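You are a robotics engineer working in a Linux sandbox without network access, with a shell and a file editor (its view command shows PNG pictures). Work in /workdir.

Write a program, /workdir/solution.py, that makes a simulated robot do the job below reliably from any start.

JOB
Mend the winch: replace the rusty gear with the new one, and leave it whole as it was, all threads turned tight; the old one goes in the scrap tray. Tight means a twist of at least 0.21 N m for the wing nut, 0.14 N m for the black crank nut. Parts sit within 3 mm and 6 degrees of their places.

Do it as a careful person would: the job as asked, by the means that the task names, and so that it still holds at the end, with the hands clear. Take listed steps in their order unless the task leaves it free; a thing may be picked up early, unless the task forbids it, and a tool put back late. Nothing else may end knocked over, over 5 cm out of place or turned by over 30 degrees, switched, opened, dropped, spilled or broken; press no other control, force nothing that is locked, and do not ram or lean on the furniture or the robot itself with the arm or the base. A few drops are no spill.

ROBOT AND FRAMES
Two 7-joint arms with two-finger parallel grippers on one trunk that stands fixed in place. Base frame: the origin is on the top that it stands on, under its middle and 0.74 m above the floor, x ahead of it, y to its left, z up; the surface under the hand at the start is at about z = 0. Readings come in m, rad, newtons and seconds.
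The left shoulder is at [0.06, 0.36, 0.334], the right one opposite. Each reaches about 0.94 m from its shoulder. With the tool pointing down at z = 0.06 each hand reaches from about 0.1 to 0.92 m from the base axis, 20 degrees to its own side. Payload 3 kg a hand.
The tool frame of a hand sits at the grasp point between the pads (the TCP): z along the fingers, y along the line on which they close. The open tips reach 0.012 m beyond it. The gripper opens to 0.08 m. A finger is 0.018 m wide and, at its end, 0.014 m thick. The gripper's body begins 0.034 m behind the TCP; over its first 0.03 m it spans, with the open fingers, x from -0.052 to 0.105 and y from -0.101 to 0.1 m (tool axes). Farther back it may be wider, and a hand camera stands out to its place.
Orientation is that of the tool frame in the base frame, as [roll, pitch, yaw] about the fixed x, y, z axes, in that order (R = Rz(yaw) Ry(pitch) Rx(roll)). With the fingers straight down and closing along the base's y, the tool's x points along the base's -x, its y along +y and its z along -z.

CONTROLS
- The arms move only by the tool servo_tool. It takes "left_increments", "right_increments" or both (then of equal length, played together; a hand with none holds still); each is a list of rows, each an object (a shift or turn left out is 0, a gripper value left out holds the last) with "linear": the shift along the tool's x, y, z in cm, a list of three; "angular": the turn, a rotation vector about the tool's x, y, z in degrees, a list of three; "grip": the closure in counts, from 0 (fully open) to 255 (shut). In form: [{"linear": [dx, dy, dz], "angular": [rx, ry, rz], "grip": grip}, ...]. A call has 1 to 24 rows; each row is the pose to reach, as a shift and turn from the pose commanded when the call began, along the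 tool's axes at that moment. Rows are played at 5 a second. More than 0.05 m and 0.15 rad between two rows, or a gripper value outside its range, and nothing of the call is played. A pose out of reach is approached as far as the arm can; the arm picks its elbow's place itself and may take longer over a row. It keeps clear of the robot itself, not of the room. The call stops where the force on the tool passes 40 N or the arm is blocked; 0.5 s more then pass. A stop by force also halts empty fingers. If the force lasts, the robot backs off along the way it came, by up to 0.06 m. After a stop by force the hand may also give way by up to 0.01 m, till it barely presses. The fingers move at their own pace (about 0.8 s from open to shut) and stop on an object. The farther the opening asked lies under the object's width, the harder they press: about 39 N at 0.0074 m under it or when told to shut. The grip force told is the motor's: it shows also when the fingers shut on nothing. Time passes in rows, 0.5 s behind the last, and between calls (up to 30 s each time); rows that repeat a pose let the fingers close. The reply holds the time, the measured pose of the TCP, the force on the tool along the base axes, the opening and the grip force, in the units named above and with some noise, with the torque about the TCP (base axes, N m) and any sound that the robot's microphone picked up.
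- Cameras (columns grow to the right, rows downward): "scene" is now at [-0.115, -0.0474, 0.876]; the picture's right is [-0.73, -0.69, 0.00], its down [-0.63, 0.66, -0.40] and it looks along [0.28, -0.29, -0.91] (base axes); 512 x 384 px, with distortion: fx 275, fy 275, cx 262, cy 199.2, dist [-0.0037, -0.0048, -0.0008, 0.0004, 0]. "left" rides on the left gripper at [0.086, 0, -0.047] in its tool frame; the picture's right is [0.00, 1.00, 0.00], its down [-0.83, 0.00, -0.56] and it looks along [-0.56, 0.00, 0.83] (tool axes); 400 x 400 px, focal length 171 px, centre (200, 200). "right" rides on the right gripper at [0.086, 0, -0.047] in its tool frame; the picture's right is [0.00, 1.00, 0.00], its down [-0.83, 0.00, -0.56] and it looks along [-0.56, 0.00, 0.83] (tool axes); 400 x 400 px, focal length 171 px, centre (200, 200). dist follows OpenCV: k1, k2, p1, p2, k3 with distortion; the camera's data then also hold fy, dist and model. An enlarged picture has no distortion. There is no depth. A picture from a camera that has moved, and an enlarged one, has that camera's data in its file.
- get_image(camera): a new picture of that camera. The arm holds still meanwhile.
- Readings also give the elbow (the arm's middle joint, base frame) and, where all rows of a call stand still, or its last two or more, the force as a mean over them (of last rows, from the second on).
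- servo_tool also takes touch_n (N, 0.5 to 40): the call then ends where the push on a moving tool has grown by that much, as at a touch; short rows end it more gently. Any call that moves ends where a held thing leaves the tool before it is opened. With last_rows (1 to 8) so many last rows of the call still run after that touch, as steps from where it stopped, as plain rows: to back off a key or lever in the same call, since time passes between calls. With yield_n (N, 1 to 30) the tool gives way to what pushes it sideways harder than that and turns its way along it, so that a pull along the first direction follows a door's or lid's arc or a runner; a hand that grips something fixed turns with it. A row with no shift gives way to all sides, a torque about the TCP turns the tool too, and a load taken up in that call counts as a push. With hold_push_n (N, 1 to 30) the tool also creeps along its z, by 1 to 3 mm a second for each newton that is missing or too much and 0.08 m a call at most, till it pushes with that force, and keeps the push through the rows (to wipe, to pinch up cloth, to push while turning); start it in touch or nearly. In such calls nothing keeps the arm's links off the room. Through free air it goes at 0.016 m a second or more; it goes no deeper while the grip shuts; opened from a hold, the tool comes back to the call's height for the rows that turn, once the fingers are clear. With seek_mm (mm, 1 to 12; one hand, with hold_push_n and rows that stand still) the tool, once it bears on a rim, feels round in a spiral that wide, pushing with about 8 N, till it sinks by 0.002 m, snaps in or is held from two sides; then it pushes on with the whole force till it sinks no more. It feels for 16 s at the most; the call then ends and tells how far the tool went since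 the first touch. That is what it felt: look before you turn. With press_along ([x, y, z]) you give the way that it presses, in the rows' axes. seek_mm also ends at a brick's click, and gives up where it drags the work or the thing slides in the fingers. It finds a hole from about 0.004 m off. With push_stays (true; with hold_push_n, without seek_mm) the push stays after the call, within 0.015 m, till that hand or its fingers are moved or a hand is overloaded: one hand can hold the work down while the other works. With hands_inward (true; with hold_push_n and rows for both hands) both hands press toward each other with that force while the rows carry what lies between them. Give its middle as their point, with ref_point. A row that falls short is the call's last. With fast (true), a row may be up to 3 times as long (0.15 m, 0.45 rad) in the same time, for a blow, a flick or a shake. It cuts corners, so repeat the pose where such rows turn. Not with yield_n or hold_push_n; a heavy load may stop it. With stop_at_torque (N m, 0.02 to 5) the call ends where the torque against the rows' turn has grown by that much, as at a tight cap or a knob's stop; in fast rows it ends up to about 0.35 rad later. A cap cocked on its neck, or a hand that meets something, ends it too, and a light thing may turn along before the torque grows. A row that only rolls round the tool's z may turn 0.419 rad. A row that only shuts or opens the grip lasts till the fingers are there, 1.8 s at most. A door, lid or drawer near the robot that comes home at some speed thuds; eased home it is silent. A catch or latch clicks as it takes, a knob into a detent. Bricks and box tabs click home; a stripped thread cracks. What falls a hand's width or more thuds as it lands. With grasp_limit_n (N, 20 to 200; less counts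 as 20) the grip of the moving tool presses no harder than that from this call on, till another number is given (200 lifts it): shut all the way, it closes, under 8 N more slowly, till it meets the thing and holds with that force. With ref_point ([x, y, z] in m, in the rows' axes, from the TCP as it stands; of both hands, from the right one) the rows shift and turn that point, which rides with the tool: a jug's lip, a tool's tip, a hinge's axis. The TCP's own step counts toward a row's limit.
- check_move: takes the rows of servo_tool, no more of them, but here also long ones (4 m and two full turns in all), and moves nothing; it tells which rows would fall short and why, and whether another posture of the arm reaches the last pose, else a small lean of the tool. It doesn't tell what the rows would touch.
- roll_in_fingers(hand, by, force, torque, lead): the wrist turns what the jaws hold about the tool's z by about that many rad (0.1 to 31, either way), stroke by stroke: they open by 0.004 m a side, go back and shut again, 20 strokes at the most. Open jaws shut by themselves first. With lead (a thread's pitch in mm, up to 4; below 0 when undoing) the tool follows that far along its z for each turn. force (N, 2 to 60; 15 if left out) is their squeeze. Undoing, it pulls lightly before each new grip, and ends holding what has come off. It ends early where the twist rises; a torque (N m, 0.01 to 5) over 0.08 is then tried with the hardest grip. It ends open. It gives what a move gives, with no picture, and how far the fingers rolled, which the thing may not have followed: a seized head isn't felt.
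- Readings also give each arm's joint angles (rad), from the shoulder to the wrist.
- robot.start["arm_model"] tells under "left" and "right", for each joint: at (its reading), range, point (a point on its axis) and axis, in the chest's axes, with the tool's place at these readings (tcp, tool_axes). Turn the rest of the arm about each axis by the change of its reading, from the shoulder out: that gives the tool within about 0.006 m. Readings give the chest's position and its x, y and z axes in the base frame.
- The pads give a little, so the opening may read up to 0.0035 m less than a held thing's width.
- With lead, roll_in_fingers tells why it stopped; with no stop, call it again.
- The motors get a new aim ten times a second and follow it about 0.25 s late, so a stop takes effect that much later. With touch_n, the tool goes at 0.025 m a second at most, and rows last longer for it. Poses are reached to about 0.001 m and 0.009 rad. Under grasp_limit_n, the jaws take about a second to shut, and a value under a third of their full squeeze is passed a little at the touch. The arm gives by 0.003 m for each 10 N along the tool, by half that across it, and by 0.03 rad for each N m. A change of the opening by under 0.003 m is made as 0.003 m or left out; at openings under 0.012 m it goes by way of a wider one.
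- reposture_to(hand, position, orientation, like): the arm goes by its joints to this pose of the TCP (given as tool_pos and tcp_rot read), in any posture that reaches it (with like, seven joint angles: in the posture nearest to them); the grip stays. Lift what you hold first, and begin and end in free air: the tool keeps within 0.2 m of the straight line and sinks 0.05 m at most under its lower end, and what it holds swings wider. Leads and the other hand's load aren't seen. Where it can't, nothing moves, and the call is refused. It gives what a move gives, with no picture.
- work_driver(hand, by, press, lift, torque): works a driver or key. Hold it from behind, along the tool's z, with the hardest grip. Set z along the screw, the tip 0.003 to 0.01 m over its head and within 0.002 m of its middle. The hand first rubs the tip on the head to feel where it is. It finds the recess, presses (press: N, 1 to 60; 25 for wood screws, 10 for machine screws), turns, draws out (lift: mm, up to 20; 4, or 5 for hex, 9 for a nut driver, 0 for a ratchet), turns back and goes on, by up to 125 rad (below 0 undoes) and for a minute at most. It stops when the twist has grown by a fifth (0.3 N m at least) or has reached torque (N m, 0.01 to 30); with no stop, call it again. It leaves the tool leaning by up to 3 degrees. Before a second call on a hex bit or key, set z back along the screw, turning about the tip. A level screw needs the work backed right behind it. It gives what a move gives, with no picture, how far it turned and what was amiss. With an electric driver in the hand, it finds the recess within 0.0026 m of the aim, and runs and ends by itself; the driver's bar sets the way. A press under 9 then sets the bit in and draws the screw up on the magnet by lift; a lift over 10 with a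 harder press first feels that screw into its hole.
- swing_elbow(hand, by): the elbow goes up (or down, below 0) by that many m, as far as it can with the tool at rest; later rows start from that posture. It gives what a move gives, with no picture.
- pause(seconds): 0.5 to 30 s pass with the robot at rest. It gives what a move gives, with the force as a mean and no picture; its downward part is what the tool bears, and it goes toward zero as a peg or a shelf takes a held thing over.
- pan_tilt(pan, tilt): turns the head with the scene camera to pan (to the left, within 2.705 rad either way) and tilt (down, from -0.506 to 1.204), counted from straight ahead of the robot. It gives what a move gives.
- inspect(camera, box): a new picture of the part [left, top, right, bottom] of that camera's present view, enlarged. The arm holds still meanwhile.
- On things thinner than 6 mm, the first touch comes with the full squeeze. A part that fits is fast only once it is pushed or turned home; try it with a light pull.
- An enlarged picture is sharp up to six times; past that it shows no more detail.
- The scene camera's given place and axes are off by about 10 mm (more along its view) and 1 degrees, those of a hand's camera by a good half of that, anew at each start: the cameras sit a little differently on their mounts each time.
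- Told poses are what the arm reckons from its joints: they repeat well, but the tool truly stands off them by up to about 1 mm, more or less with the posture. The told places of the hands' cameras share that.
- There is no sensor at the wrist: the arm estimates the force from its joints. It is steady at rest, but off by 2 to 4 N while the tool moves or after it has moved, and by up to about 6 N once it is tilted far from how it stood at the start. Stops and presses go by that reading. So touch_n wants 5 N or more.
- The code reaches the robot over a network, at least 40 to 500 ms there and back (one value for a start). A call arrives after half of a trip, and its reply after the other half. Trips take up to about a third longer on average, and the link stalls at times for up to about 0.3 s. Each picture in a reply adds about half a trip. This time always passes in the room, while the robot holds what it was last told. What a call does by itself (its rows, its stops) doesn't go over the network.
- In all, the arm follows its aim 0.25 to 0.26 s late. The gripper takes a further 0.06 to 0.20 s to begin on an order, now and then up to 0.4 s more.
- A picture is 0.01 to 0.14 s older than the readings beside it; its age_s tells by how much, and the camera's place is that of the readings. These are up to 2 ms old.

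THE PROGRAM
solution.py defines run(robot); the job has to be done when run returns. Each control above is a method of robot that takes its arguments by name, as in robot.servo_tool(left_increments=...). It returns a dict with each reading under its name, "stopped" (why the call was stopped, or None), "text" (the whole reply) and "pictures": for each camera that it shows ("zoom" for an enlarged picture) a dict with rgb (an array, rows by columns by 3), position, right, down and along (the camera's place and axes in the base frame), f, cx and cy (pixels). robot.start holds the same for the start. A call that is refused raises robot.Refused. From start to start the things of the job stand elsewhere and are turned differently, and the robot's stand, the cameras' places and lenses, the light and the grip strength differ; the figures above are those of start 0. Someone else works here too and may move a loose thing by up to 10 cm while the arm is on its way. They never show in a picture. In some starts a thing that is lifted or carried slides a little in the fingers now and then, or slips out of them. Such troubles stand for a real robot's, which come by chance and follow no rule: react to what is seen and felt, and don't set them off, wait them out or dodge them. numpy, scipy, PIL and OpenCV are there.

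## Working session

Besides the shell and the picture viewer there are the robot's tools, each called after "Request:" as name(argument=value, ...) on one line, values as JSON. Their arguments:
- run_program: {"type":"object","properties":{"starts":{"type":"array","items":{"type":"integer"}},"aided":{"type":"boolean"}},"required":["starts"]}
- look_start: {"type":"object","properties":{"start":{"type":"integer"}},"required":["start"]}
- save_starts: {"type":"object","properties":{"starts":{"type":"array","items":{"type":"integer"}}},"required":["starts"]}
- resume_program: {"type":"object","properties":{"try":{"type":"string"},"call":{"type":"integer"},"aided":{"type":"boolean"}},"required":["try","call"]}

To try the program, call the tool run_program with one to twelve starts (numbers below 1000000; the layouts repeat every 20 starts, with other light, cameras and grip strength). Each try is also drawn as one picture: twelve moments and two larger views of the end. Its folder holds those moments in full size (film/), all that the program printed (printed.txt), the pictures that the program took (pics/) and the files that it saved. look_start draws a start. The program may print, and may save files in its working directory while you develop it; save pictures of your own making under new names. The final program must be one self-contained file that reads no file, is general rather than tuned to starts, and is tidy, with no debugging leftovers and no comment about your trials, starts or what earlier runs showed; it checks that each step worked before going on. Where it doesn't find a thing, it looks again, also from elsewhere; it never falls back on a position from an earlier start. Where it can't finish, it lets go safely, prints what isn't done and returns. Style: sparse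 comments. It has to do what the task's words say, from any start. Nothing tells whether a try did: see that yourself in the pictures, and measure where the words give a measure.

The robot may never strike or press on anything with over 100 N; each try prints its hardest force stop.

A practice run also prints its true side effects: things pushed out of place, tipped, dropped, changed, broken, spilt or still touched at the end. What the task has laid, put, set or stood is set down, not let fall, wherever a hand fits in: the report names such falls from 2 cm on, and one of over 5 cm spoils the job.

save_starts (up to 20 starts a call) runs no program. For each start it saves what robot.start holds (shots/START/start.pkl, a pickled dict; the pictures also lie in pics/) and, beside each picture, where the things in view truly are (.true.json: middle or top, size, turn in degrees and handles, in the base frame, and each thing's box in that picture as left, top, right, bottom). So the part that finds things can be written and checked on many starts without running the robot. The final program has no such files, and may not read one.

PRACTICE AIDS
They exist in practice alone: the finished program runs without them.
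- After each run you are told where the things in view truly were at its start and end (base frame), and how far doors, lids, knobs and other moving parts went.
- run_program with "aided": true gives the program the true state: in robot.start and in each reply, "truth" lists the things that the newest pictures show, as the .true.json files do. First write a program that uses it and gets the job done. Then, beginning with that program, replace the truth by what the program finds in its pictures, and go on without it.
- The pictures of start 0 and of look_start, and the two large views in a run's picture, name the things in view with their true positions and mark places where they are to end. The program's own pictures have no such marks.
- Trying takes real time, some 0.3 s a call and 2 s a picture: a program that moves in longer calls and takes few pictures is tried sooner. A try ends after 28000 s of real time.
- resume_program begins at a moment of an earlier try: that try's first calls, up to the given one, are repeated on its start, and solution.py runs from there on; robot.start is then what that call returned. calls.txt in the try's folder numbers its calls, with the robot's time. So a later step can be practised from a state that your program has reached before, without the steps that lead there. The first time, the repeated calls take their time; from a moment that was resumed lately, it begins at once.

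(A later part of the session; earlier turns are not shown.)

```bash
cd /workdir; cat src/30_vision.py src/35_colour.py src/40_arm.py
```

```text
def sample(image, uv):
    """Bilinear values of image at an (n, k, 2) array of pixel places."""
    uv = (uv - 0.5).astype(np.float32)
    return cv2.remap(image, uv[..., 0], uv[..., 1], cv2.INTER_LINEAR, borderMode=cv2.BORDER_REPLICATE)


class Mount:
    """Where a hand's camera sits on its tool: as told, and the measured correction."""

    def __init__(self, told):
        self.told, self.error = told, np.zeros(6)

    def true(self):
        return self.told @ pose(self.error[:3], turn(self.error[3:]))


def camera_pose(picture):
    axes = np.c_[picture['right'], picture['down'], picture['along']]
    return pose(picture['position'], Rotation.from_matrix(axes).as_matrix())


class View:
    """A picture with its camera; for a hand's camera also the tool's pose and its fingers."""

    def __init__(self, picture, mount=None, width=None, place=None):
        self.rgb = np.ascontiguousarray(picture['rgb'][:, :, :3])
        self.image = cv2.GaussianBlur(self.rgb.astype(np.float32), (0, 0), 0.8)
        self.size = np.array(self.rgb.shape[1::-1])
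        self.f, self.centre = picture['f'], np.array([picture['cx'], picture['cy']])
        self.mount, self.told, self.fingers, self.maps = mount, camera_pose(picture), None, {}
        if mount:
            self.tool = self.told @ inverse(mount.told)
            if place is not None:
                self.tool[:3, 3] = place
            if width is not None:
                self.fingers = finger_shape(width)

    def camera(self):
        return self.tool @ self.mount.true() if self.mount else self.told

    def project(self, points):
        c = apply(inverse(self.camera()), points)
        return self.f * c[..., :2] / np.maximum(c[..., 2:], 1e-3) + self.centre

    def on_level(self, uv, z):
        T = self.camera()
        rays = np.concatenate([(uv - self.centre) / self.f, np.ones(uv.shape[:-1] + (1,))], -1) @ T[:3, :3].T
        return T[:3, 3] + rays * ((z - T[2, 3]) / np.minimum(rays[..., 2:], -1e-3))

    def inside(self, uv, margin=3):
        return ((uv > margin) & (uv < self.size - margin)).all(-1)

    def visible(self, shape, T, others=()):
        """Visible edge points of a shape (its own axes), with their pixels and normals."""
        eye = self.camera()[:3, 3]
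        points, tangents = shape.seen_from(apply(inverse(T), eye))
        world = apply(T, points)
        uv = self.project(world)
        along = self.project(apply(T, points + 1e-4 * tangents)) - uv
        keep = self.inside(uv)
        if self.fingers and shape is not self.fingers:
            others = list(others) + [(self.fingers, self.tool)]
        for other, at in others:
            keep &= ~other.hides(apply(inverse(at), world), apply(inverse(at), eye))
        return points[keep], uv[keep], unit(along[keep])[:, ::-1] * [1, -1]

    def edges(self, uv, normals, reach):
        """The clearest edge near each pixel along its normal: offset and contrast."""
        steps = np.arange(-math.ceil(reach) - 1.5, math.ceil(reach) + 1.6, 0.5)
        line = uv[:, None] + steps[:, None] * normals[:, None]
        along = (normals[:, ::-1] * [1, -1])[:, None]
        values = sum(sample(self.image, line + k * along) for k in (-1.5, 0, 1.5)) / 3
        slope = np.linalg.norm(values[:, 4:] - values[:, :-4], axis=2)
        steps, rows = steps[2:-2], np.arange(len(uv))
        contrast = slope / (values[:, 2:-2].mean(2) + 30)
        peak = (slope[:, 1:-1] >= slope[:, :-2]) & (slope[:, 1:-1] > slope[:, 2:])
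        merit = peak * np.sqrt(contrast[:, 1:-1].clip(0, 0.5)) * np.exp(-0.7 * (steps[1:-1] / reach) ** 2)
        best = merit.argmax(1) + 1
        a, b, c = (slope[rows, best + k] for k in (-1, 0, 1))
        offset = steps[best] + (0.25 * (a - c) / np.minimum(a - 2 * b + c, -1e-6)).clip(-0.5, 0.5)
        return offset, contrast[rows, best] * peak[rows, best - 1]

    def ridges(self, radius):
        """Edge strength for eight directions of the normal, spread by radius pixels."""
        radius = max(1, round(radius))
        if radius not in self.maps:
            gx, gy = (cv2.Sobel(self.image, cv2.CV_32F, k, 1 - k) / 4 for k in (1, 0))
            light = self.image.mean(2) + 30
            slopes = [np.linalg.norm(math.cos(k * PI / 8) * gx + math.sin(k * PI / 8) * gy, axis=2) / light for k in range(8)]
            disc = cv2.getStructuringElement(cv2.MORPH_ELLIPSE, (2 * radius - 1,) * 2)
            strengths = [np.sqrt(((slopes[k] - 1.5 * slopes[k - 4] - 0.03) / 0.2).clip(0, 1)) for k in range(8)]
            maps = np.stack([cv2.GaussianBlur(cv2.dilate(s, disc), (0, 0), 0.3 + radius / 2) for s in strengths])
            maps[:, [0, -1]] = maps[:, :, [0, -1]] = 0
            self.maps[radius] = maps
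        return self.maps[radius]

    def scale(self, point):
        """Pixels a metre at that point."""
        return self.f / max(0.03, apply(inverse(self.camera()), point)[2])

    def cover(self, shape, T):
        """Mask of the pixels that the shape fills."""
        mask = np.zeros(self.rgb.shape[:2], np.uint8)
        for _, hull in shape.solids:
            corners = self.project(apply(T, hull)).clip(-5000, 5000)
            cv2.fillConvexPoly(mask, cv2.convexHull(corners.astype(np.int32)), 1)
        return mask > 0


def grid(span, step, axes=(X, Y)):
    ticks = np.arange(-round(span / step), round(span / step) + 1) * step
    return np.stack(np.meshgrid(*[ticks] * len(axes)), -1).reshape(-1, len(axes)) @ np.array(axes)


def search(views, shape, poses, shifts, step, others=()):
    """Each pose at its best shift, as (score, pose), the best first."""
    ranked = []
    for T in poses:
        total, count = np.zeros(len(shifts)), 1e-9
        for view in views:
            points, _, normals = view.visible(shape, T, others)
            if len(points) < 10:
                continue
            few = np.linspace(0, len(points) - 1, min(len(points), 200)).astype(int)
            bins = np.round(np.arctan2(normals[few, 1], normals[few, 0]) * 8 / PI).astype(int) % 8
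            back = inverse(view.camera())
            c = (apply(back @ T, points[few]) + (shifts @ back[:3, :3].T)[:, None]).astype(np.float32)
            u, v = ((view.f * c[..., k] / c[..., 2] + view.centre[k]).clip(0, view.size[k] - 1).astype(int) for k in (0, 1))
            total += view.ridges(0.7 * step * view.scale(T[:3, 3]))[bins, v, u].sum(1)
            count += len(few)
        best = total.argmax()
        ranked.append((total[best] / count, moved(T, shifts[best])))
    return sorted(ranked, key=lambda entry: -entry[0])


def edge_rows(view, shape, T, reach, others):
    """Pixel misfits of the edges, their weights, and their slopes by the pose and by the mount."""
    points, uv, normals = view.visible(shape, T, others)
    if not len(points):
        return np.zeros(0), np.zeros(0), np.zeros((0, 6)), np.zeros((0, 6))
    slack = max(1.0, view.scale(T[:3, 3]) * shape.roughness)
    offset, contrast = view.edges(uv, normals, reach * slack)
    camera, arms = view.camera(), points @ T[:3, :3].T
    c = apply(inverse(camera), arms + T[:3, 3])
    pull = view.f / c[:, 2:] * np.c_[normals, -(normals * c[:, :2]).sum(1) / c[:, 2]] / slack
    outer = pull @ camera[:3, :3].T
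    trust = ((contrast - 0.03) / 0.1).clip(0, 1)
    return offset / slack, trust, np.c_[outer, np.cross(arms, outer)], -np.c_[pull, np.cross(c, pull)]


def support(views, shape, T, others=()):
    """The share of the shape's edges that the pictures show in place, each direction counting alike."""
    rows = [edge_rows(view, shape, T, 1.5, others) for view in views]
    miss, trust, slopes, _ = (np.concatenate(column) for column in zip(*rows))
    ways = unit(slopes[:, :2])
    weights = 1 / (((ways @ ways.T) ** 8).sum(1) + 10)
    return weights @ (trust * np.exp(-(miss / 1.2) ** 2)) / max(weights.sum(), 1.5)


def fit(views, shape, T, spread, others=(), prior=None, axes=np.eye(3), mount=None, reaches=(5, 3, 2, 1.5, 1.5)):
    """Refines a pose on the edges; spread is its play about prior (shifts and turns along axes).
    With mount, that is corrected too, with the fingers as a second witness."""
    prior = T if prior is None else prior
    frame = np.kron(np.eye(2), axes)
    stiffness = np.zeros((12, 12))
    stiffness[:6, :6] = frame @ np.diag(np.array(spread, float) ** -2) @ frame.T
    stiffness[6:, 6:] = np.diag(np.repeat([0.01, 0.015], 3) ** -2 if mount else np.full(6, 1e18))
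    for reach in reaches:
        rows = [edge_rows(view, shape, T, reach, others) for view in views] if shape else []
        for view in views if mount else ():
            miss, trust, by_pose, by_mount = edge_rows(view, view.fingers, view.tool, reach, ())
            rows.append((miss, trust, 0 * by_pose, by_mount))
        miss, trust, by_pose, by_mount = (np.concatenate(column) for column in zip(*rows))
        slopes = np.c_[by_pose, by_mount]
        if not mount:
            trust = trust / math.sqrt(1 + trust.sum() / 4)  # neighbouring edges err alike
        off = np.r_[T[:3, 3] - prior[:3, 3], turn_vector(T[:3, :3] @ prior[:3, :3].T), mount.error if mount else np.zeros(6)]
        step = np.zeros(12)
        for _ in range(6):
            weighted = slopes.T * (trust / (1 + ((miss - slopes @ step) / (0.35 * reach)) ** 2) ** 2 / 2)
            step = np.linalg.solve(weighted @ slopes + stiffness, weighted @ miss - stiffness @ off)
        T = pose(T[:3, 3] + step[:3], turn(step[3:6]) @ T[:3, :3])
        if mount:
            mount.error = mount.error + step[6:]
    return T


def turned(T, angles, axis=Z):
    return [pose(T[:3, 3], turn(a * axis) @ T[:3, :3]) for a in angles]


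def match(views, shape, poses, shifts, step, spread, others=(), axes=np.eye(3), tries=3):
    """The best supported pose near any of the poses, and its support."""
    fits = [fit(views, shape, T, spread, others, axes=axes) for _, T in search(views, shape, poses, shifts, step, others)[:tries]]
    return max(((T, support(views, shape, T, others)) for T in fits), key=lambda entry: entry[1])


def sight_fingers(views):
    """Corrects a mount by the fingers alone, starting from the picture that shows them best."""
    mount, found = views[0].mount, []
    for view in views:
        mount.error = np.zeros(6)
        axes = view.camera()[:3, :3]
        for span, step in ((0.009, 0.0015), (0.002, 0.0005)):
            shifts = grid(span, step, axes.T * [[1.5], [1.5], [3]])
            T = search([view], view.fingers, [view.tool], shifts, 1.5 * step)[0][1]
            mount.error[:3] -= axes.T @ (T[:3, 3] - view.tool[:3, 3])
        fit([view], None, np.eye(4), np.ones(6), mount=mount)
        found.append((sum(support([each], each.fingers, each.tool) for each in views), mount.error))
    mount.error = max(found, key=lambda entry: entry[0])[1]
    fit(views, None, np.eye(4), np.ones(6), mount=mount, reaches=(2, 1.5))


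def reconcile(views, shape, poses):
    """Corrects a mount until its pictures agree on one pose, given the pose that each shows."""
    mount, corners, T = views[0].mount, shape.corners()[::12], poses[0]
    tips = [apply(view.tool, fingertips(0.04)) for view in views]

    def pixels(poses):
        return np.concatenate([np.r_[view.project(apply(T, corners)), view.project(p) / 2] for view, T, p in zip(views, poses, tips)])

    def misfit(x):
        mount.error = x[:6]
        return (pixels([T @ pose(x[6:9], turn(x[9:]))] * len(views)) - seen).ravel()

    seen = pixels(poses)
    x = least_squares(misfit, np.r_[mount.error, np.zeros(6)], x_scale=1e-3).x
    mount.error = x[:6]
    return fit(views, shape, T @ pose(x[6:9], turn(x[9:])), np.full(6, 0.01), mount=mount, reaches=(3, 2, 1.5, 1.5))


def colours(view):
    """Masks of the colours that matter, judged against the bench's wood."""
    logs = np.log(view.image + 8)
    red, blue, light = logs[..., 0] - logs[..., 1], logs[..., 2] - logs[..., 1], logs.mean(2)
    woody = (abs(red - 0.2) < 0.12) & (abs(blue + 0.37) < 0.16)
    usual = [np.median(c[woody]) for c in (red, blue, light)] if woody.mean() > 0.03 else (0.2, -0.37, 4.6)
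    red, blue, light = red - usual[0], blue - usual[1], light - usual[2]
    pale = (abs(red + 0.17) < 0.12) & (blue > 0.17) & (blue < 0.56)
    return {'wood': (abs(red) < 0.08) & (abs(blue - 0.01) < 0.15),
            'blue': (red < -0.26) & (blue > 0.56),
            'gold': blue < -0.33,
            'red': (red > 0.38) & (blue > -0.15),
            'rust': (red > 0.12) & (blue > -0.05) & (light < -0.2),
            'black': (red < 0.05) & (blue > 0.1) & (blue < 0.6) & (light < -0.45),
            'steel': pale & (light > -0.45)}


def blobs(view, colour, z, least, most):
    """The pixels in the middle of the patches of a colour, largest first, whose area (m2) at height z is in that range."""
    mask = cv2.morphologyEx(colours(view)[colour].astype(np.uint8), cv2.MORPH_CLOSE, np.ones((5, 5), np.uint8))
    _, _, stats, middles = cv2.connectedComponentsWithStats(mask)
    found = []
    for pixels, uv in sorted(zip(stats[1:, cv2.CC_STAT_AREA], middles[1:] + 0.5), key=lambda patch: -patch[0]):
        point = view.on_level(uv, z)
        if pixels > 5 and least < pixels / view.scale(point) ** 2 < most and -0.05 < point[0] < 0.7 and abs(point[1]) < 0.8:
            found.append(uv)
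    return found


def colour_share(view, colour, shape, T):
    mask = view.cover(shape, T)
    return colours(view)[colour][mask].sum() / max(mask.sum(), 1)


class Bench:
    """A map of the bench from above. What isn't seen as bare wood is taken to rise steeply."""
    CELL, ORIGIN = 0.005, np.array([-0.15, -1.0])

    def __init__(self):
        x, y = np.meshgrid(np.arange(-0.15, 0.8, self.CELL), np.arange(-1.0, 1.0, self.CELL), indexing='ij')
        self.cells = np.stack([x, y, 0 * x], -1)
        self.bare = np.zeros(x.shape, bool)

    def learn(self, *views):
        for view in views:
            uv = view.project(self.cells)
            wood = sample(colours(view)['wood'].astype(np.float32), uv.clip(-10, 2000)) > 0.5
            near = self.distance(view.camera()[:3, 3]) < 0.55
            self.bare |= cv2.morphologyEx((wood & near & view.inside(uv)).astype(np.uint8), cv2.MORPH_OPEN, np.ones((3, 3), np.uint8)) > 0

    def is_bare(self, point):
        return self.bare[self.distance(point) < 0.05].mean() > 0.8

    def distance(self, point):
        return np.linalg.norm(self.cells[..., :2] - point[:2], axis=2)

    def index(self, points):
        cells = np.round((points[..., :2] - self.ORIGIN) / self.CELL).astype(np.int32)
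        return cells.clip(0, np.array(self.bare.shape, np.int32) - 1)

    def footprint(self, points, margin=0.0):
        mask = cv2.fillConvexPoly(np.zeros(self.bare.shape, np.uint8), cv2.convexHull(self.index(points)[:, ::-1].copy()), 1)
        return self.widened(mask, margin) > 0

    def widened(self, field, margin):
        return cv2.dilate(field, cv2.getStructuringElement(cv2.MORPH_ELLIPSE, (2 * round(margin / self.CELL) + 1,) * 2))

    def heights(self, things, margin):
        strange = cv2.morphologyEx((~self.bare).astype(np.uint8), cv2.MORPH_OPEN, np.ones((4, 4), np.uint8))
        depth = cv2.distanceTransform(strange, cv2.DIST_L2, 5) * self.CELL
        depth = cv2.dilate(depth, np.ones((1, 25), np.uint8))
        field = np.where(strange, np.minimum(2 * depth, 0.27), -0.005).astype(np.float32)
        for shape, T in things:
            for _, hull in shape.solids:
                points = apply(T, hull)
                field[self.footprint(points) & (field < points[:, 2].max())] = points[:, 2].max()
        return self.widened(field, margin)

    def overlap(self, field, poses, points):
        """How deep the points reach into the field at each of the poses."""
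        world = points @ poses[:, :3, :3].transpose(0, 2, 1) + poses[:, None, :3, 3]
        cells = self.index(world)
        return (field[cells[..., 0], cells[..., 1]] - world[..., 2]).max(1)


FLIP = pose(R=np.diag([-1.0, 1.0, -1.0]))
HIGH = 0.33  # the fingers pass over everything on the bench
WRIST = 2.0  # how far the wrist is turned from its middle, rad
TILTS = 0, 0.35, -0.35, 0.6, -0.6
BODY = np.concatenate([grid(0.05, 0.0125) * [1, 2, 1] - 0.028 * Z, grid(0.03, 0.015) * [1, 1.5, 1] + [0.08, 0, -0.028],
                       0.065 * circle(12) - 0.13 * Z, 0.075 * circle(12) - 0.2 * Z, 0.075 * circle(12) - 0.28 * Z])


class Setback(Exception):
    """A step went wrong in a way that a new look and try may mend."""


class Stuck(Exception):
    """The job can't go on."""


def hand(p, yaw):
    return level(p, yaw) @ FLIP


def hand_yaw(T):
    return np.arctan2(-T[..., 1, 0] - T[..., 0, 1], T[..., 1, 1] - T[..., 0, 0])


def fingertips(width):
    return np.array([[x, side * (width / 2 + y), z] for x in (-0.009, 0.009) for side in (-1, 1)
                     for y, z in ((0, 0.011), (0.014, 0.011), (0.025, -0.018))])


class Arm:
    def __init__(self, robot, side):
        self.robot, self.side = robot, side
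        self.sign = 1 if side == 'right' else -1
        self.shoulder = np.array(robot.start['arm_model'][side]['point'][0]) * [1, 1, 0]
        self.read(robot.start)
        self.goal = self.at
        picture = robot.start['pictures'][side]
        self.mount = Mount(inverse(self.at) @ camera_pose(picture))
        self.lens = picture['f'], picture['cx']
        self.home = self.station(0.34, -0.15)
        self.held, self.held_width = None, 0.0  # the part in the fingers

    def read(self, reply):
        def get(name):
            return np.array(reply['%s_%s' % (self.side, name)], float)

        self.at = pose(get('tool_pos'), Rotation.from_euler('xyz', get('tcp_rot')).as_matrix())
        self.force, self.twist = get('ft_force'), get('wrist_torque')[2]
        self.width, self.joints = float(get('width')), get('joint angles')
        return reply

    def radius(self, p):
        return np.linalg.norm((p - self.shoulder)[..., :2], axis=-1)

    def bearing(self, p):
        return np.arctan2(p[..., 1] - self.shoulder[1], p[..., 0] - self.shoulder[0])

    def around(self, radius, bearing, z):
        return self.shoulder + [radius * math.cos(bearing), radius * math.sin(bearing), z]

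    def middle(self, p):
        """The yaw at which the wrist is in the middle of its range."""
        return self.bearing(p) + self.sign * PI / 4

    def wrist(self, T):
        return wrap(hand_yaw(T) - self.middle(T[..., :3, 3]))

    def over(self, p, wrist=0.0):
        return hand(p, self.middle(p) + wrist)

    def station(self, radius, inward):
        return self.over(self.around(radius, self.sign * inward, HIGH))

    def crowding(self, p):
        """How far (m) places lie outside the zone in which this hand works with ease."""
        other = np.linalg.norm((p - self.shoulder * [1, -1, 0])[..., :2], axis=-1)
        gaps = 0.31 - self.radius(p), self.radius(p) - 0.74, 0.265 - other, 0.2 - np.linalg.norm(p[..., :2], axis=-1)
        return np.maximum(gaps, 0).sum(0)

    def strain(self, T):
        return self.crowding(T[..., :3, 3] - 0.2 * T[..., :3, 2]) + 0.2 * np.maximum(abs(self.wrist(T)) - WRIST, 0)

    def rows(self, poses, widths=None):
        rows, last = [], np.zeros(3)
        for k, T in enumerate(poses):
            step = inverse(self.goal) @ T
            vector = turn_vector(step[:3, :3])
            if norm(last) > 2 and vector @ last < 0:
                vector = vector - 2 * PI * unit(vector)
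            last = vector
            rows.append({'linear': (step[:3, 3] * 100).tolist(), 'angular': np.degrees(vector).tolist()})
            if widths and widths.get(k) is not None:
                rows[-1]['grip'] = int(round(np.clip(255 * (1 - widths[k] / 0.08), 0, 255)))
        return {self.side + '_increments': rows}

    def reaches(self, poses):
        return 'fall short' not in self.robot.check_move(**self.rows(poses))['text']

    def play(self, poses, widths=None, **options):
        """One call of up to 24 poses; widths maps a row to the opening asked there. Tells why it stopped."""
        start = self.goal
        stopped = self.read(self.robot.servo_tool(**self.rows(poses, widths), **options))['stopped']
        self.goal = self.at if stopped else poses[-1]
        if stopped and "row's line" in stopped:
            way = unit(poses[-1][:3, 3] - start[:3, 3])
            self.goal = moved(poses[-1], way * (way @ (self.at[:3, 3] - poses[-1][:3, 3])))
        if self.held and self.width < 0.4 * self.held_width:
            part, self.held = self.held, None
            part.pose, part.lost = self.at @ part.in_hand, True
            raise Setback('the %s slipped out of the fingers' % part.name)
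        return stopped

    def line(self, start, end, count=40):
        """Poses on a straight way that keeps off the shoulder and never winds the wrist past its stops."""
        a, b = start[:3, 3], end[:3, 3]
        wrists = [self.wrist(T) for T in (start, end)]
        leans = [turn_vector(hand(0 * Z, hand_yaw(T))[:3, :3].T @ T[:3, :3]) for T in (start, end)]
        nearest = min(self.radius(a), self.radius(b), 0.32)
        poses = []
        for t in np.linspace(0, 1, count + 1):
            p = a + t * (b - a)
            p = self.around(max(self.radius(p), nearest), self.bearing(p), p[2])
            poses.append(self.over(p, wrists[0] + t * (wrists[1] - wrists[0])) @ pose(R=turn(leans[0] + t * (leans[1] - leans[0]))))
        return np.array(poses)

    def follow(self, poses, step=0.03, swing=0.13, width=None, **options):
        """Plays a way, cut into rows of that length; tells why it stopped."""
        poses = [self.goal] + list(poses)
        moves = [(b[:3, 3] - a[:3, 3], turn_vector(b[:3, :3] @ a[:3, :3].T)) for a, b in zip(poses, poses[1:])]
        cost = np.cumsum([0] + [max(norm(shift) / step, norm(vector) / swing, 1e-6) for shift, vector in moves])
        count, rows = math.ceil(cost[-1]), []
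        for place in np.interp(np.arange(1, count + 1) / count * cost[-1], cost, range(len(cost))):
            k = min(int(place), len(moves) - 1)
            shift, vector = ((place - k) * part for part in moves[k])
            rows.append(pose(poses[k][:3, 3] + shift, turn(vector) @ poses[k][:3, :3]))
        for k in range(0, count, 24):
            stopped = self.play(rows[k:k + 24], {0: width}, **options)
            if stopped:
                return stopped
        return None

    def miss(self, target):
        off = inverse(target) @ self.at
        return max(norm(off[:3, 3]), 0.08 * norm(turn_vector(off[:3, :3])))

    def run_through(self, poses, within=0.003, **options):
        """A way through free air that has to arrive."""
        if self.follow(poses, **options):
            raise Setback('the %s arm met something on its way' % self.side)
        for _ in range(2):
            if within < self.miss(poses[-1]) < 0.03:
                self.goal = self.at
                self.follow(poses[-1:])
        if self.miss(poses[-1]) > max(within, 0.003):
            self.goal = self.at
            raise Setback('the %s arm fell short' % self.side)

    def move(self, target, within=0.003, **options):
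        self.run_through(self.line(self.goal, target), within, **options)

    def rise(self, z, **options):
        if self.goal[2, 3] < z - 0.001:
            self.run_through([moved(self.goal, (z - self.goal[2, 3]) * Z)], 0.01, **options)

    def lower(self, target, force=6):
        """Goes slowly down until the push grows by force; tells how far over the target it ended."""
        if not self.follow([moved(target, max((self.goal - target)[2, 3] - 0.003, 0) * Z), target], 0.005, touch_n=force):
            self.goal = moved(target, (self.at - target)[:3, 3] * [1, 1, 0])  # a slow descent shows the aim's drift
        return (self.at - target)[2, 3]

    def pull(self, height, force):
        """Goes slowly up; tells whether nothing held the hand back."""
        target = moved(self.goal, height * Z)
        return not self.follow([target], 0.005, touch_n=force) and (target - self.at)[2, 3] < 0.002

    def jaws(self, width):
        self.play([self.goal], {0: width})

    def grips(self, width):
        """Tells whether the shut fingers have something of that width between them."""
        self.held_width = self.width
        return max(0.001, width - 0.005) < self.width < width + 0.0035

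    def let_go(self, gap):
        part, self.held = self.held, None
        if part:
            part.pose = self.at @ part.in_hand
        self.jaws(self.width + gap)

    def rest(self):
        self.read(self.robot.pause(seconds=0.5))

    def straighten(self):
        """Brings an elbow that has drifted sideways back up."""
        if abs(self.joints[2]) > 0.45:
            self.read(self.robot.swing_elbow(hand=self.side, by=0.2))

    def look(self, points=None, margin=0.01):
        """A picture from the hand, enlarged round the points."""
        self.rest()
        if points is None:
            return View(self.robot.get_image(camera=self.side)['pictures'][self.side], self.mount, self.width, self.at[:3, 3])
        f, half = self.lens
        c = apply(inverse(self.at @ self.mount.true()), points)
        depth = np.maximum(c[:, 2:], 0.03)
        uv, pad = f * c[:, :2] / depth + half, f * margin / depth
        low, high = (uv - pad).min(0).clip(0, 2 * half), (uv + pad).max(0).clip(0, 2 * half)
        size = int(np.clip((high - low).max(), half / 3, 2 * half))
        corner = ((low + high - size) / 2).clip(0, 2 * half - size).astype(int)
        reply = self.robot.inspect(camera=self.side, box=corner.tolist() + (corner + size).tolist())
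        return View(reply['pictures']['zoom'], self.mount, self.width, self.at[:3, 3])
```

```bash
cd /workdir; cat src/50_things.py src/60_eyes.py
```

```text
# How freely a pose may be fitted: three shifts (m) and three turns (rad).
ON_BENCH = 0.005, 0.005, 0.0003, 0.003, 0.003, 0.2
FALLEN = 0.005, 0.005, 0.001, 0.15, 0.15, 0.2
ON_PIN = 0.0005, 0.0005, 0.002, 0.035, 0.035, 0.3
IN_HAND = 0.001, 0.0005, 0.001, 0.005, 0.02, 0.01
SLID = 0.002, 0.0005, 0.004, 0.01, 0.1, 0.02
THREAD = 12 * PI  # the length of the winch's threads
GAP = 0.014  # by how much the fingers open wider than what they take


class Thing:
    """Something that the job needs; period is the turn after which it looks the same."""

    def __init__(self, name, shape, colour, period):
        self.name, self.shape, self.colour, self.period = name, shape, colour, period
        self.pose, self.lost, self.falls = None, False, ()

    def corners(self):
        return apply(self.pose, self.shape.corners())

    def outline(self):
        return np.concatenate([self.shape.corners(), self.shape.edges[::5, 0]])

    def extent(self):
        return norm(np.ptp(self.shape.corners(), axis=0)) / 2

    def turns(self, span, step=0.003):
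        """Turns about z to try within that span, each moving the thing's rim by step."""
        step /= np.linalg.norm(self.shape.corners()[:, :2], axis=1).max()
        return grid(min(span, self.period / 2), step, ([1],))[:, 0]

    def resting(self, R):
        """The pose in which the thing lies on the origin with that orientation, and the height of its middle."""
        corners = self.shape.corners() @ R.T
        low, high = corners.min(0), corners.max(0)
        return pose(-np.r_[(low + high)[:2] / 2, low[2]], R), (high - low)[2] / 2


class Part(Thing):
    """A thing that the fingers take at grip, with the hand at one of the yaws; falls are the turns that lay it over."""

    def __init__(self, name, shape, colour, period, seat, grip, yaws, falls=(), waist=0.0, lever=0.01, sag=0.0):
        super().__init__(name, shape, colour, period)
        self.seat, self.grip, self.yaws = pose(seat), np.array(grip), np.radians(yaws)
        self.falls, self.waist = falls, waist  # fallen over, it is held at its waist
        self.lever = lever  # how far from its axis it has to fit
        self.sag = pose(R=turn(-sag * X))  # how it hangs on its seat
        self.in_hand = None

    def fallen(self):
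        return self.pose is not None and lean(self.pose) > 0.4

    def toppling(self):
        """The level axis about which the part has fallen over."""
        across = self.pose[:3, 0 if abs(self.pose[2, 2]) > 0.9 or self.period != 2 * PI else 1] * [1, 1, 0]
        return unit(across * (1 if np.cross(Z, self.pose[:3, 2]) @ across >= 0 else -1))

    def holds(self, anyhow=False):
        """Poses of the tool on the part; anyhow adds those that only serve to move it on the bench."""
        if self.fallen():
            axis, p = self.toppling(), apply(self.pose, self.waist * Z)
            p[2] = max(p[2], self.corners()[:, 2].min() + 0.016)
            yaw = math.atan2(axis[1], axis[0]) - PI / 2
            return [inverse(self.pose) @ pose(p, turn(tilt * axis)) @ hand(0 * Z, yaw + flip) for tilt, flip in ((0.7, 0), (0.35, PI))]
        holds = [hand(self.grip + 0.0055 * abs(tilt) * Z, yaw) @ pose(R=turn(tilt * Y))
                 for tilt in (TILTS if anyhow else [0]) for yaw in self.yaws]
        if anyhow and len(self.yaws) == 2:
            holds += [hand(self.grip, yaw + PI / 2) for yaw in self.yaws]
        return [hold for hold in holds if 0 < self.span(hold) < 0.06]

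    def stances(self):
        """How it may be set down: upright, or, if it has fallen over, as nearly so as the hand gets it."""
        if not self.fallen():
            return [np.eye(4)]
        angles = lean(self.pose) - np.array([0, 0.25, 0.5])
        return [self.resting(turn(-angle * self.toppling()) @ self.pose[:3, :3])[0] for angle in np.minimum(angles, [1.6, 1.35, 1.1])]

    def span(self, hold):
        """How wide the part is between the pads."""
        ticks = np.arange(-0.05, 0.05, 0.0004)
        points = apply(hold, grid(0.009, 0.003, (X, Z))[:, None] + 0.002 * Z + ticks[:, None] * Y)
        inside = sum((points @ planes[:, :3].T + planes[:, 3] < 0).all(2).any(0) for planes, _ in self.shape.solids)
        return np.ptp(ticks[inside > 0]) if inside.any() else 0.0


class Nut(Part):
    """A threaded part. Open fingers drive wings after some play, and rise by hop to turn back over them."""

    def __init__(self, *part, pitch, tight, play=0.0, hop=0.0):
        super().__init__(*part)
        self.pitch, self.tight, self.play, self.hop = pitch, tight, play, hop
        self.width = self.span(hand(self.grip, 0))
        self.opening = self.width + 0.011
        self.driving = self.opening if play else 0.0
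        self.undone = 0.0  # rad from its tight place

    def height(self, turned=0.0):
        return np.clip(self.undone + turned, 0, THREAD) * self.pitch / (2 * PI)


def gear(name, colour):
    return Part(name, gear_shape(), colour, PI / 3, (SPINDLE, 0, 0.012), (0, 0, 0.085), range(30, 360, 60), [1.6 * X], 0.062)


def wing_nut(x):
    return Nut('wing nut', wing_shape(), 'steel', PI, (x, 0, 0.058), (0, 0, 0.024), (0, 180), [1.57 * X, 2.1 * X], 0.012,
               pitch=0.001, tight=0.21, play=0.5, hop=0.01)


def black_nut():
    return Nut('black nut', knob_shape(), 'black', 0, (SPINDLE, 0, 0.1), (0, 0, 0.0155), range(0, 360, 30), [1.57 * X, PI * X], 0.01,
               pitch=0.00125, tight=0.14)


def crank():
    return Part('crank', crank_shape(), 'steel', 2 * PI, (SPINDLE, 0, 0.0835), (0, 0, 0.0185), (0, 180), [1.57 * Y, -1.57 * Y], 0.02,
                sag=0.052)


def cover_plate():
    return Part('cover plate', plate_shape(), 'blue', 2 * PI, (0, 0, 0.054), (-0.03, 0, 0.0155), (0, 180), lever=STUD)


class Winch(Part):
    """The frame with the parts that are on it. Whole, it is held by the cover plate, leaning away from the crank."""

    def __init__(self, parts):
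        super().__init__('winch', frame_shape(), 'blue', 2 * PI, (0, 0, 0), (0, 0, 0), ())
        self.frame, self.fitted = self.shape, {}
        for part in parts:
            self.take(part, part.seat)

    def take(self, part, seat):
        self.fitted[part], part.pose, part.lost = seat, None, False
        self.rebuild()

    def give_up(self, part):
        part.pose = self.pose @ self.fitted.pop(part)
        self.rebuild()

    def rebuild(self):
        self.shape = Shape().add(self.frame)
        for part, seat in self.fitted.items():
            self.shape.add(part.shape, seat @ part.sag)

    def covers(self, point):
        return (abs(apply(inverse(self.pose), point)[:2]) < [0.095, 0.05]).all()

    def holds(self, anyhow=False):
        return [pose([x, 0, z], turn(tilt * Y)) @ hand(0 * Z, yaw)
                for x, z, tilt, yaw in ((-0.04, 0.068, -0.2, 0), (-0.04, 0.068, -0.35, PI), (0.083, 0.059, 0.5, PI), (0.083, 0.059, 0.6, 0))]


SEEN = 0.47  # the least support of a thing that is where it is thought to be


class Eyes:
    """Keeps track of where the things are."""

    def __init__(self, robot):
        self.robot, self.bench = robot, Bench()
        self.arms = [Arm(robot, side) for side in ('right', 'left')]
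        self.old, self.new = gear('rusty gear', 'rust'), gear('new gear', 'gold')
        self.plate, self.crank, self.knob = cover_plate(), crank(), black_nut()
        self.wings = [wing_nut(-STUD), wing_nut(STUD)]
        self.stack = [self.plate, *self.wings, self.crank, self.knob]
        self.winch = Winch([self.old] + self.stack)
        self.tray = Thing('scrap tray', tray_shape(), 'red', PI)
        self.origin = None  # where the winch belongs

    def where(self, thing):
        return self.winch.pose @ self.winch.fitted[thing] if thing in self.winch.fitted else thing.pose

    def loose(self, *apart):
        held = [arm.held for arm in self.arms]
        return [thing for thing in [self.winch, self.tray, self.old, self.new] + self.stack
                if thing.pose is not None and thing not in [*held, *apart]]

    def heights(self, *apart, margin=0.015):
        return self.bench.heights([(thing.shape, thing.pose) for thing in self.loose(*apart) if not thing.lost], margin)

    def around(self, thing):
        """The shapes that may hide a thing."""
        held = [(arm.held.shape, arm.at @ arm.held.in_hand) for arm in self.arms if arm.held not in (None, thing)]
        return [(other.shape, other.pose) for other in self.loose(thing) if not other.lost] + held

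    def patches(self, view, thing):
        """Where a picture shows the thing's colour, at the height of its middle."""
        z, area = thing.resting(np.eye(3))[1], thing.extent() ** 2
        return [view.on_level(uv, z) for uv in blobs(view, thing.colour, z, 0.1 * area, 3.5 * area)]

    def identify(self, views, thing, point, falls=(), floors=(0,)):
        """The pose that best explains what is seen toward a point, and how well (0 if it isn't the thing)."""
        best, step, others = (0, None), thing.extent() / 25, self.around(thing)
        for fall, floor in itertools.product([0 * Z, *falls], floors):
            T, z = thing.resting(turn(fall))
            middle = views[0].on_level(views[0].project(point), floor + z) - z * Z
            if len(floors) == 1 or (floor > 0) == self.winch.covers(middle):
                poses = [level(middle, yaw) @ T for yaw in np.arange(0, 2 * PI if fall.any() else thing.period + 0.01, 0.1)]
                T, quality = match(views, thing.shape, poses, grid(12 * step, step), step, FALLEN if fall.any() else ON_BENCH, others)
                share = np.mean([colour_share(view, thing.colour, thing.shape, T) for view in views])
                twin = any(other.name == thing.name and norm((self.where(other) - T)[:2, 3]) < 0.015
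                           for other in self.loose(thing) + list(self.winch.fitted))
                if quality > max(best[0], 0.4) and share > 0.2 and not twin:
                    best = quality, T
        return best

    def spot(self, views, thing):
        """Looks for a standing thing at each patch of its colour; tells whether it is there."""
        tried, found = [], [(0, None)]
        for point in (point for view in views for point in self.patches(view, thing)):
            near = sorted((view for view in views if view.inside(view.project(point), 10)), key=lambda view: -view.scale(point))[:3]
            if near and found[-1][0] < 0.58 and all(norm(point - other) > thing.extent() / 3 for other in tried):
                tried.append(point)
                found.append(self.identify(near, thing, point))
        thing.pose = max(found, key=lambda entry: entry[0])[1]
        return thing.pose is not None

    def look_about(self, arm, stations):
        """Wide pictures from high up; a station is a distance and a bearing from the shoulder, and the hand's yaw."""
        views = []
        for radius, inward, yaw in stations:
            arm.move(hand(arm.station(radius, inward)[:3, 3], arm.sign * yaw), 0.01)
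            views.append(arm.look())
        return views

    def survey(self):
        """Looks along the bench with both hands, maps it, and finds the winch, the new gear and the tray."""
        for arm in self.arms:
            arm.rise(HIGH)
            arm.move(arm.home, 0.01)
        views = []
        for arm in self.arms:
            own = self.look_about(arm, [(0.34, -0.15, -1.0), (0.36, 0.8, PI / 2)])
            sight_fingers(own + [View(self.robot.start['pictures'][arm.side], arm.mount, self.robot.start[arm.side + '_width'])])
            self.bench.learn(*own)
            outward = max(angle for angle in (0.15, 0.5, 0.8)
                          if angle < 0.2 or self.bench.is_bare(arm.station(0.35, -angle)[:3, 3] - 0.13 * arm.sign * Y))
            arm.home = arm.station(0.35, -outward)
            views += own + self.look_about(arm, [(0.35, -outward, 1.3)])
            self.bench.learn(views[-1])
            arm.move(arm.home, 0.01)
            arm.straighten()
        further = list(itertools.product([(0.33, 0.1, 1.5), (0.4, 1.0, 0.5), (0.4, 0.4, -0.5)], self.arms))
        for thing in (self.winch, self.new, self.tray):
            while not self.spot(views, thing):
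                if not further:
                    raise Stuck('the %s is nowhere to be seen' % thing.name)
                station, arm = further.pop()
                views += self.look_about(arm, [station])
                arm.move(arm.home, 0.01)
            self.bench.bare |= self.bench.footprint(thing.corners(), 0.02)
        self.origin = self.winch.pose

    def trace(self, view, thing):
        """Refines the pose of a thing on the bench."""
        standing = lean(thing.pose) < 0.1 and thing.pose[2, 3] < 0.002
        for span, reach, step in ((0.04 if thing is self.winch else 0.3, 0.008, 0.001), (0.5, 0.024, 0.002)):
            poses = turned(thing.pose, thing.turns(span, 3 * step))
            T, quality = match([view], thing.shape, poses, grid(reach, step), step, ON_BENCH if standing else FALLEN, self.around(thing))
            if quality > SEEN + 5 * (reach - 0.008):
                thing.pose = level(T[:3, 3] * [1, 1, 0], heading(T)) if standing else T
                return
        thing.lost = True
        raise Setback('the %s is not where it was' % thing.name)

    def trace_fitted(self, view, part):
        """Refines the turn and height of a part on the winch; tells whether it is seen there."""
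        winch, seat = self.winch, self.winch.fitted[part]
        winch.give_up(part)
        found = []
        for span, heights in ((0.1, [-0.001, 0, 0.001]), (PI, np.arange(-0.002, 0.032, 0.001) + part.seat[2, 3] - seat[2, 3])):
            poses = turned(part.pose @ part.sag, part.turns(span))
            found.append(match([view], part.shape, poses, np.outer(heights, Z), 0.001, ON_PIN, self.around(part)))
            if found[0][1] > 0.6:
                break
        T, quality = found[-1] if found[-1][1] > found[0][1] + 0.05 else found[0]
        seen = quality > SEEN and quality * colour_share(view, part.colour, part.shape, T) > 0.16
        if seen:
            z = T[2, 3] if abs(T[2, 3] - seat[2, 3]) > 0.003 else seat[2, 3]
            seat = level(np.r_[seat[:2, 3], z], heading(T) - heading(winch.pose))
        winch.take(part, seat)
        return seen

    def trace_held(self, arm):
        """Looks whether the held part has slid in the fingers, and notes how it sits then."""
        part = arm.held
        view = arm.look(apply(arm.at @ part.in_hand, part.shape.corners()), 0.02)
        axes, before = view.tool[:3, :3], view.tool @ part.in_hand
        quality = support([view], part.shape, fit([view], part.shape, before, IN_HAND, axes=axes, reaches=(3, 2, 1.5)))
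        poses = [view.tool @ pose(R=turn(tilt * Y)) @ part.in_hand for tilt in np.linspace(-0.6, 0.6, 25)]
        T, better = match([view], part.shape, poses, grid(0.012, 0.001, axes.T[::2] * [[0.5], [1]]), 0.001, SLID, axes=axes)
        slid = better > max(0.55, quality + 0.2)
        if slid:
            part.in_hand = inverse(view.tool) @ T
        return slid

    def sight(self, arm, thing):
        """A close look at a thing that is about to be touched, or has just been."""
        fitted = thing in self.winch.fitted
        whole = self.winch if fitted else thing
        view = arm.look(whole.corners(), 0.025)
        self.trace(view, whole)
        if fitted and not self.trace_fitted(view, thing):
            self.winch.give_up(thing)
            thing.lost = True
            raise Setback('the %s is not on the winch' % thing.name)

    def on_seat(self, arm, part):
        """Looks whether a lost part has dropped onto its pin."""
        last = part.pose
        if norm((self.winch.pose @ part.seat - last)[:2, 3]) > 0.04:
            return False
        view = arm.look(self.winch.corners(), 0.025)
        self.trace(view, self.winch)
        self.winch.take(part, level(part.seat[:3, 3], heading(last) - heading(self.winch.pose)))
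        seen = self.trace_fitted(view, part)
        if not seen:
            self.winch.give_up(part)
            part.pose, part.lost = last, True
        return seen

    def on_bench(self, arm, thing, reach):
        """Looks closely at each patch of a lost thing's colour within that reach of its last place."""
        last = thing.pose[:3, 3] * [1, 1, 0]
        wide = arm.look(last + reach * circle(8), thing.extent())
        points = sorted((p for p in self.patches(wide, thing) + [last] if norm(p - last) < reach + thing.extent()), key=lambda p: norm(p - last))
        floors = (0, 0.009, 0.058) if thing.falls else (0,)
        best = 0, None
        for point in points[:6]:
            found = self.identify([arm.look(point[None], 2 * thing.extent())], thing, point, thing.falls, floors)
            best = max(best, found, key=lambda entry: entry[0])
            if best[0] > 0.7:
                break
        if best[0] > SEEN + 0.05:
            if thing is self.winch:
                self.origin = best[1] @ inverse(thing.pose) @ self.origin
            thing.pose, thing.lost = best[1], False
            self.bench.bare |= self.bench.footprint(thing.corners(), 0.01)
        return not thing.lost
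```

```bash
cd /workdir; cat src/70_hands.py
```

```text
OVER = 0.135  # empty fingers pass over the loose parts, wherever they are


class Hands(Eyes):
    """Moves the hands and carries things."""

    def route(self, arm, start, end, field, points):
        """A way that stays low but clears everything; it ends over end if that isn't clear."""
        poses = arm.line(start, end)
        z = poses[:, 2, 3]
        needed = np.maximum(z + self.bench.overlap(field, poses, points) + 0.01, min(z[0], z[-1]))
        needed[[0, -1]] = np.maximum(needed[[0, -1]], z[[0, -1]])
        steps = np.linalg.norm(np.diff(poses[:, :2, 3], axis=0), axis=1) + 0.1 * abs(np.diff(arm.wrist(poses))) + 0.002
        along = np.r_[0, np.cumsum(steps)]
        poses[:, 2, 3] = (needed - abs(along[:, None] - along)).max(1)
        return poses

    def load(self, part, in_hand, width):
        """Points of the hand and of what it holds, in the tool's axes."""
        return np.concatenate([BODY, fingertips(width)] + ([apply(in_hand, part.outline())] if part else []))

    def go(self, arm, target, width=None, within=0.003):
        if not arm.held:
            arm.rise(min(OVER, target[2, 3]))
        points = self.load(arm.held, arm.held and arm.held.in_hand, max(width or 0, arm.width))
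        poses = self.route(arm, arm.goal, target, self.heights(), points)
        arm.rise(poses[0, 2, 3])
        arm.run_through(poses, within, width=width)

    def make_way(self, *arms):
        """Sends the other arms to their places of rest."""
        for arm in self.arms:
            if arm not in arms and arm.miss(arm.home) > 0.02:
                self.go(arm, arm.home, within=0.01)
                arm.straighten()

    def travel(self, arm, target, width=None, within=0.003):
        self.make_way(arm)
        self.go(arm, target, width, within)
        arm.straighten()

    def find(self, thing):
        """Looks for a thing that has slipped or was moved, from several sides and ever farther round."""
        last = thing.pose[:3, 3]
        arm = min(self.arms, key=lambda arm: arm.crowding(last) - 0.1 * (arm.miss(arm.home) > 0.02))
        over = arm.around(np.clip(arm.radius(last), 0.34, 0.7), arm.bearing(last), 0.0)
        for wrist, height, reach in ((0, 0.2, 0.12), (1.6, 0.2, 0.12), (-1.6, 0.2, 0.15), (0.8, 0.3, 0.35), (-0.8, 0.3, 0.35)):
            self.travel(arm, arm.over(over + height * Z, wrist), within=0.01)
            if thing in [self.old, self.new] + self.stack and self.on_seat(arm, thing) or self.on_bench(arm, thing, reach):
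                return
        raise Stuck('the %s is lost' % thing.name)

    def choose(self, part, places, costs, arms, anyhow=False, seats=False):
        """The easiest arm, hold and place to carry a part to, or None. Seats on the winch are known to have room."""
        holder = [arm for arm in self.arms if arm.held is part]
        source = holder[0].goal @ part.in_hand if holder else self.where(part)
        field, near, options = self.heights(part), self.heights(part, margin=0.005), []
        for hold in [inverse(part.in_hand)] if holder else part.holds(anyhow):
            opening = part.span(hold) + GAP
            start, ends = source @ hold, places @ hold
            blocked = 0 if holder or part in self.winch.fitted else max(
                0, self.bench.overlap(field, start[None], BODY)[0], self.bench.overlap(near, start[None], fingertips(opening))[0])
            crowded = self.bench.overlap(field, ends, self.load(part, inverse(hold), opening)).clip(0) * (not seats)
            for arm in holder or arms:
                strain = arm.strain(ends) + (0 if holder else arm.strain(start))
                total = costs + 3 * strain + 10 * (blocked + crowded) + 0.2 * lean(hold @ FLIP)
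                total += 0.02 * (abs(arm.wrist(start)) + abs(arm.wrist(ends)))
                options += [(total[k], strain[k], arm, hold, places[k]) for k in total.argsort()[:2] if blocked + crowded[k] < 0.003]
        for _, strain, arm, hold, place in sorted(options, key=lambda option: option[0])[:25]:
            if strain < 0.005 or strain < 0.2 and self.feasible(arm, part, source, hold, place):
                return arm, hold, place
        return None

    def feasible(self, arm, part, source, hold, place):
        self.make_way(arm)
        start, end, width = source @ hold, place @ hold, part.span(hold)
        first = self.route(arm, arm.goal, start, self.heights(), self.load(None, None, width + GAP))
        second = self.route(arm, start, end, self.heights(part), self.load(part, inverse(hold), width))
        return arm.reaches([*first[::5], start, *second[::5], end, moved(end, 0.04 * Z)])

    def spots(self, part, arms):
        """Places on the bench within easy reach of these arms, and what it costs to use each."""
        cells = self.bench.cells[::4, ::4]

        def distance(T):
            return np.linalg.norm(cells - T[:3, 3] * [1, 1, 0], axis=-1)

        crowding = sum(arm.crowding(cells) for arm in arms)
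        cost = distance(self.where(part)) + 10 * crowding + 2 * (0.21 - distance(self.tray.pose)).clip(0)
        cost += 2 * (0.17 - distance(self.winch.pose)).clip(0)
        free = (self.heights(part, margin=0.04)[::4, ::4] < 0) & (crowding < 0.01)
        best = cost[free].argsort()[:250]
        options = [(level(p, k * PI / 6) @ stance, value + lean(stance))
                   for stance in part.stances() for p, value in zip(cells[free][best], cost[free][best]) for k in range(12)]
        if not options:
            raise Stuck('there is no room on the bench for the %s' % part.name)
        return (np.array(column) for column in zip(*options))

    def nearest_hold(self, part, hold, wanted):
        """The same hold on a part that was seen anew, turned by the part's symmetry toward the wanted pose."""
        off = turn_vector((inverse(self.where(part)) @ wanted @ inverse(hold))[:3, :3])[2]
        return level(0 * Z, off - (wrap(off, part.period) if part.period else 0)) @ hold

    def grasp(self, arm, part, hold):
        """Takes a part in the fingers after a look at it; gives the hold that it used."""
        wanted, width = self.where(part) @ hold, part.span(hold)
        self.travel(arm, moved(wanted, max(0.03, OVER - wanted[2, 3]) * Z), width + GAP)
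        while True:
            self.sight(arm, part)
            hold = self.nearest_hold(part, hold, wanted)
            target = self.where(part) @ hold
            gap = max((arm.goal - target)[2, 3], 0.025)
            arm.move(moved(target, gap * Z))
            if gap < 0.06:
                break
            arm.move(moved(target, 0.025 * Z))
        if arm.lower(target, 8) > 0.002:
            raise Setback('the fingers came down on something beside the %s' % part.name)
        arm.jaws(0)
        if not arm.grips(width):
            raise Setback('the fingers missed the %s' % part.name)
        off = inverse(arm.at) @ target
        part.in_hand = pose(off[:3, 3] * [1, 0, 1], turn(turn_vector(off[:3, :3]) * Y)) @ inverse(hold)
        return hold

    def lift(self, arm, part):
        """Draws a grasped part straight up until it is clear; one that sticks is put back."""
        start, seat = arm.goal, self.winch.fitted.get(part)
        if seat is not None:
            self.winch.give_up(part)
        arm.held = part
        depth = self.bench.overlap(self.heights(margin=0.01), arm.goal[None], apply(part.in_hand, part.outline()))[0]
        if not arm.pull(max(depth, 0) + 0.012, 12):
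            arm.lower(start)
            self.release(arm)
            if seat is None:
                part.lost = True
            else:
                self.winch.take(part, seat)
            raise Setback('the %s is stuck' % part.name)

    def set_down(self, arm, place):
        part = arm.held
        self.travel(arm, moved(place, 0.015 * Z) @ inverse(part.in_hand))
        self.trace_held(arm)
        target = place @ inverse(part.in_hand)
        arm.move(moved(target, max((arm.goal @ part.in_hand - place)[2, 3], 0.01) * Z))
        if (arm.goal - target)[2, 3] > 0.03:
            arm.move(moved(target, 0.02 * Z))
        if arm.lower(moved(target, -0.008 * Z)) > 0.016:
            self.bench.bare &= self.bench.distance(place[:3, 3]) > 0.03
            raise Setback('the %s met something before it stood' % part.name)
        self.release(arm)
        if lean(place) > 0.1:
            part.lost = True
            raise Setback('the %s has to be looked at again' % part.name)
        part.pose = level(np.r_[part.pose[:2, 3], place[2, 3]], heading(part.pose))
        self.sight(arm, part)

    def release(self, arm):
        arm.let_go(GAP)
        arm.rise(arm.goal[2, 3] + 0.03)

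    def take_up(self, part, plan):
        """Lifts a part as planned, unless it is in the hand; gives the place, as the hold now needs it."""
        arm, hold, place = plan
        if arm.held is not part:
            place = place @ hold @ inverse(self.grasp(arm, part, hold))
            self.lift(arm, part)
        return place

    def park(self, part, arms, users, anyhow=False):
        """Carries a part with one of the arms to a free place that the users reach."""
        plan = self.choose(part, *self.spots(part, users), arms, anyhow)
        if not plan:
            raise Stuck('there is no way to put the %s aside' % part.name)
        self.set_down(plan[0], self.take_up(part, plan))
```

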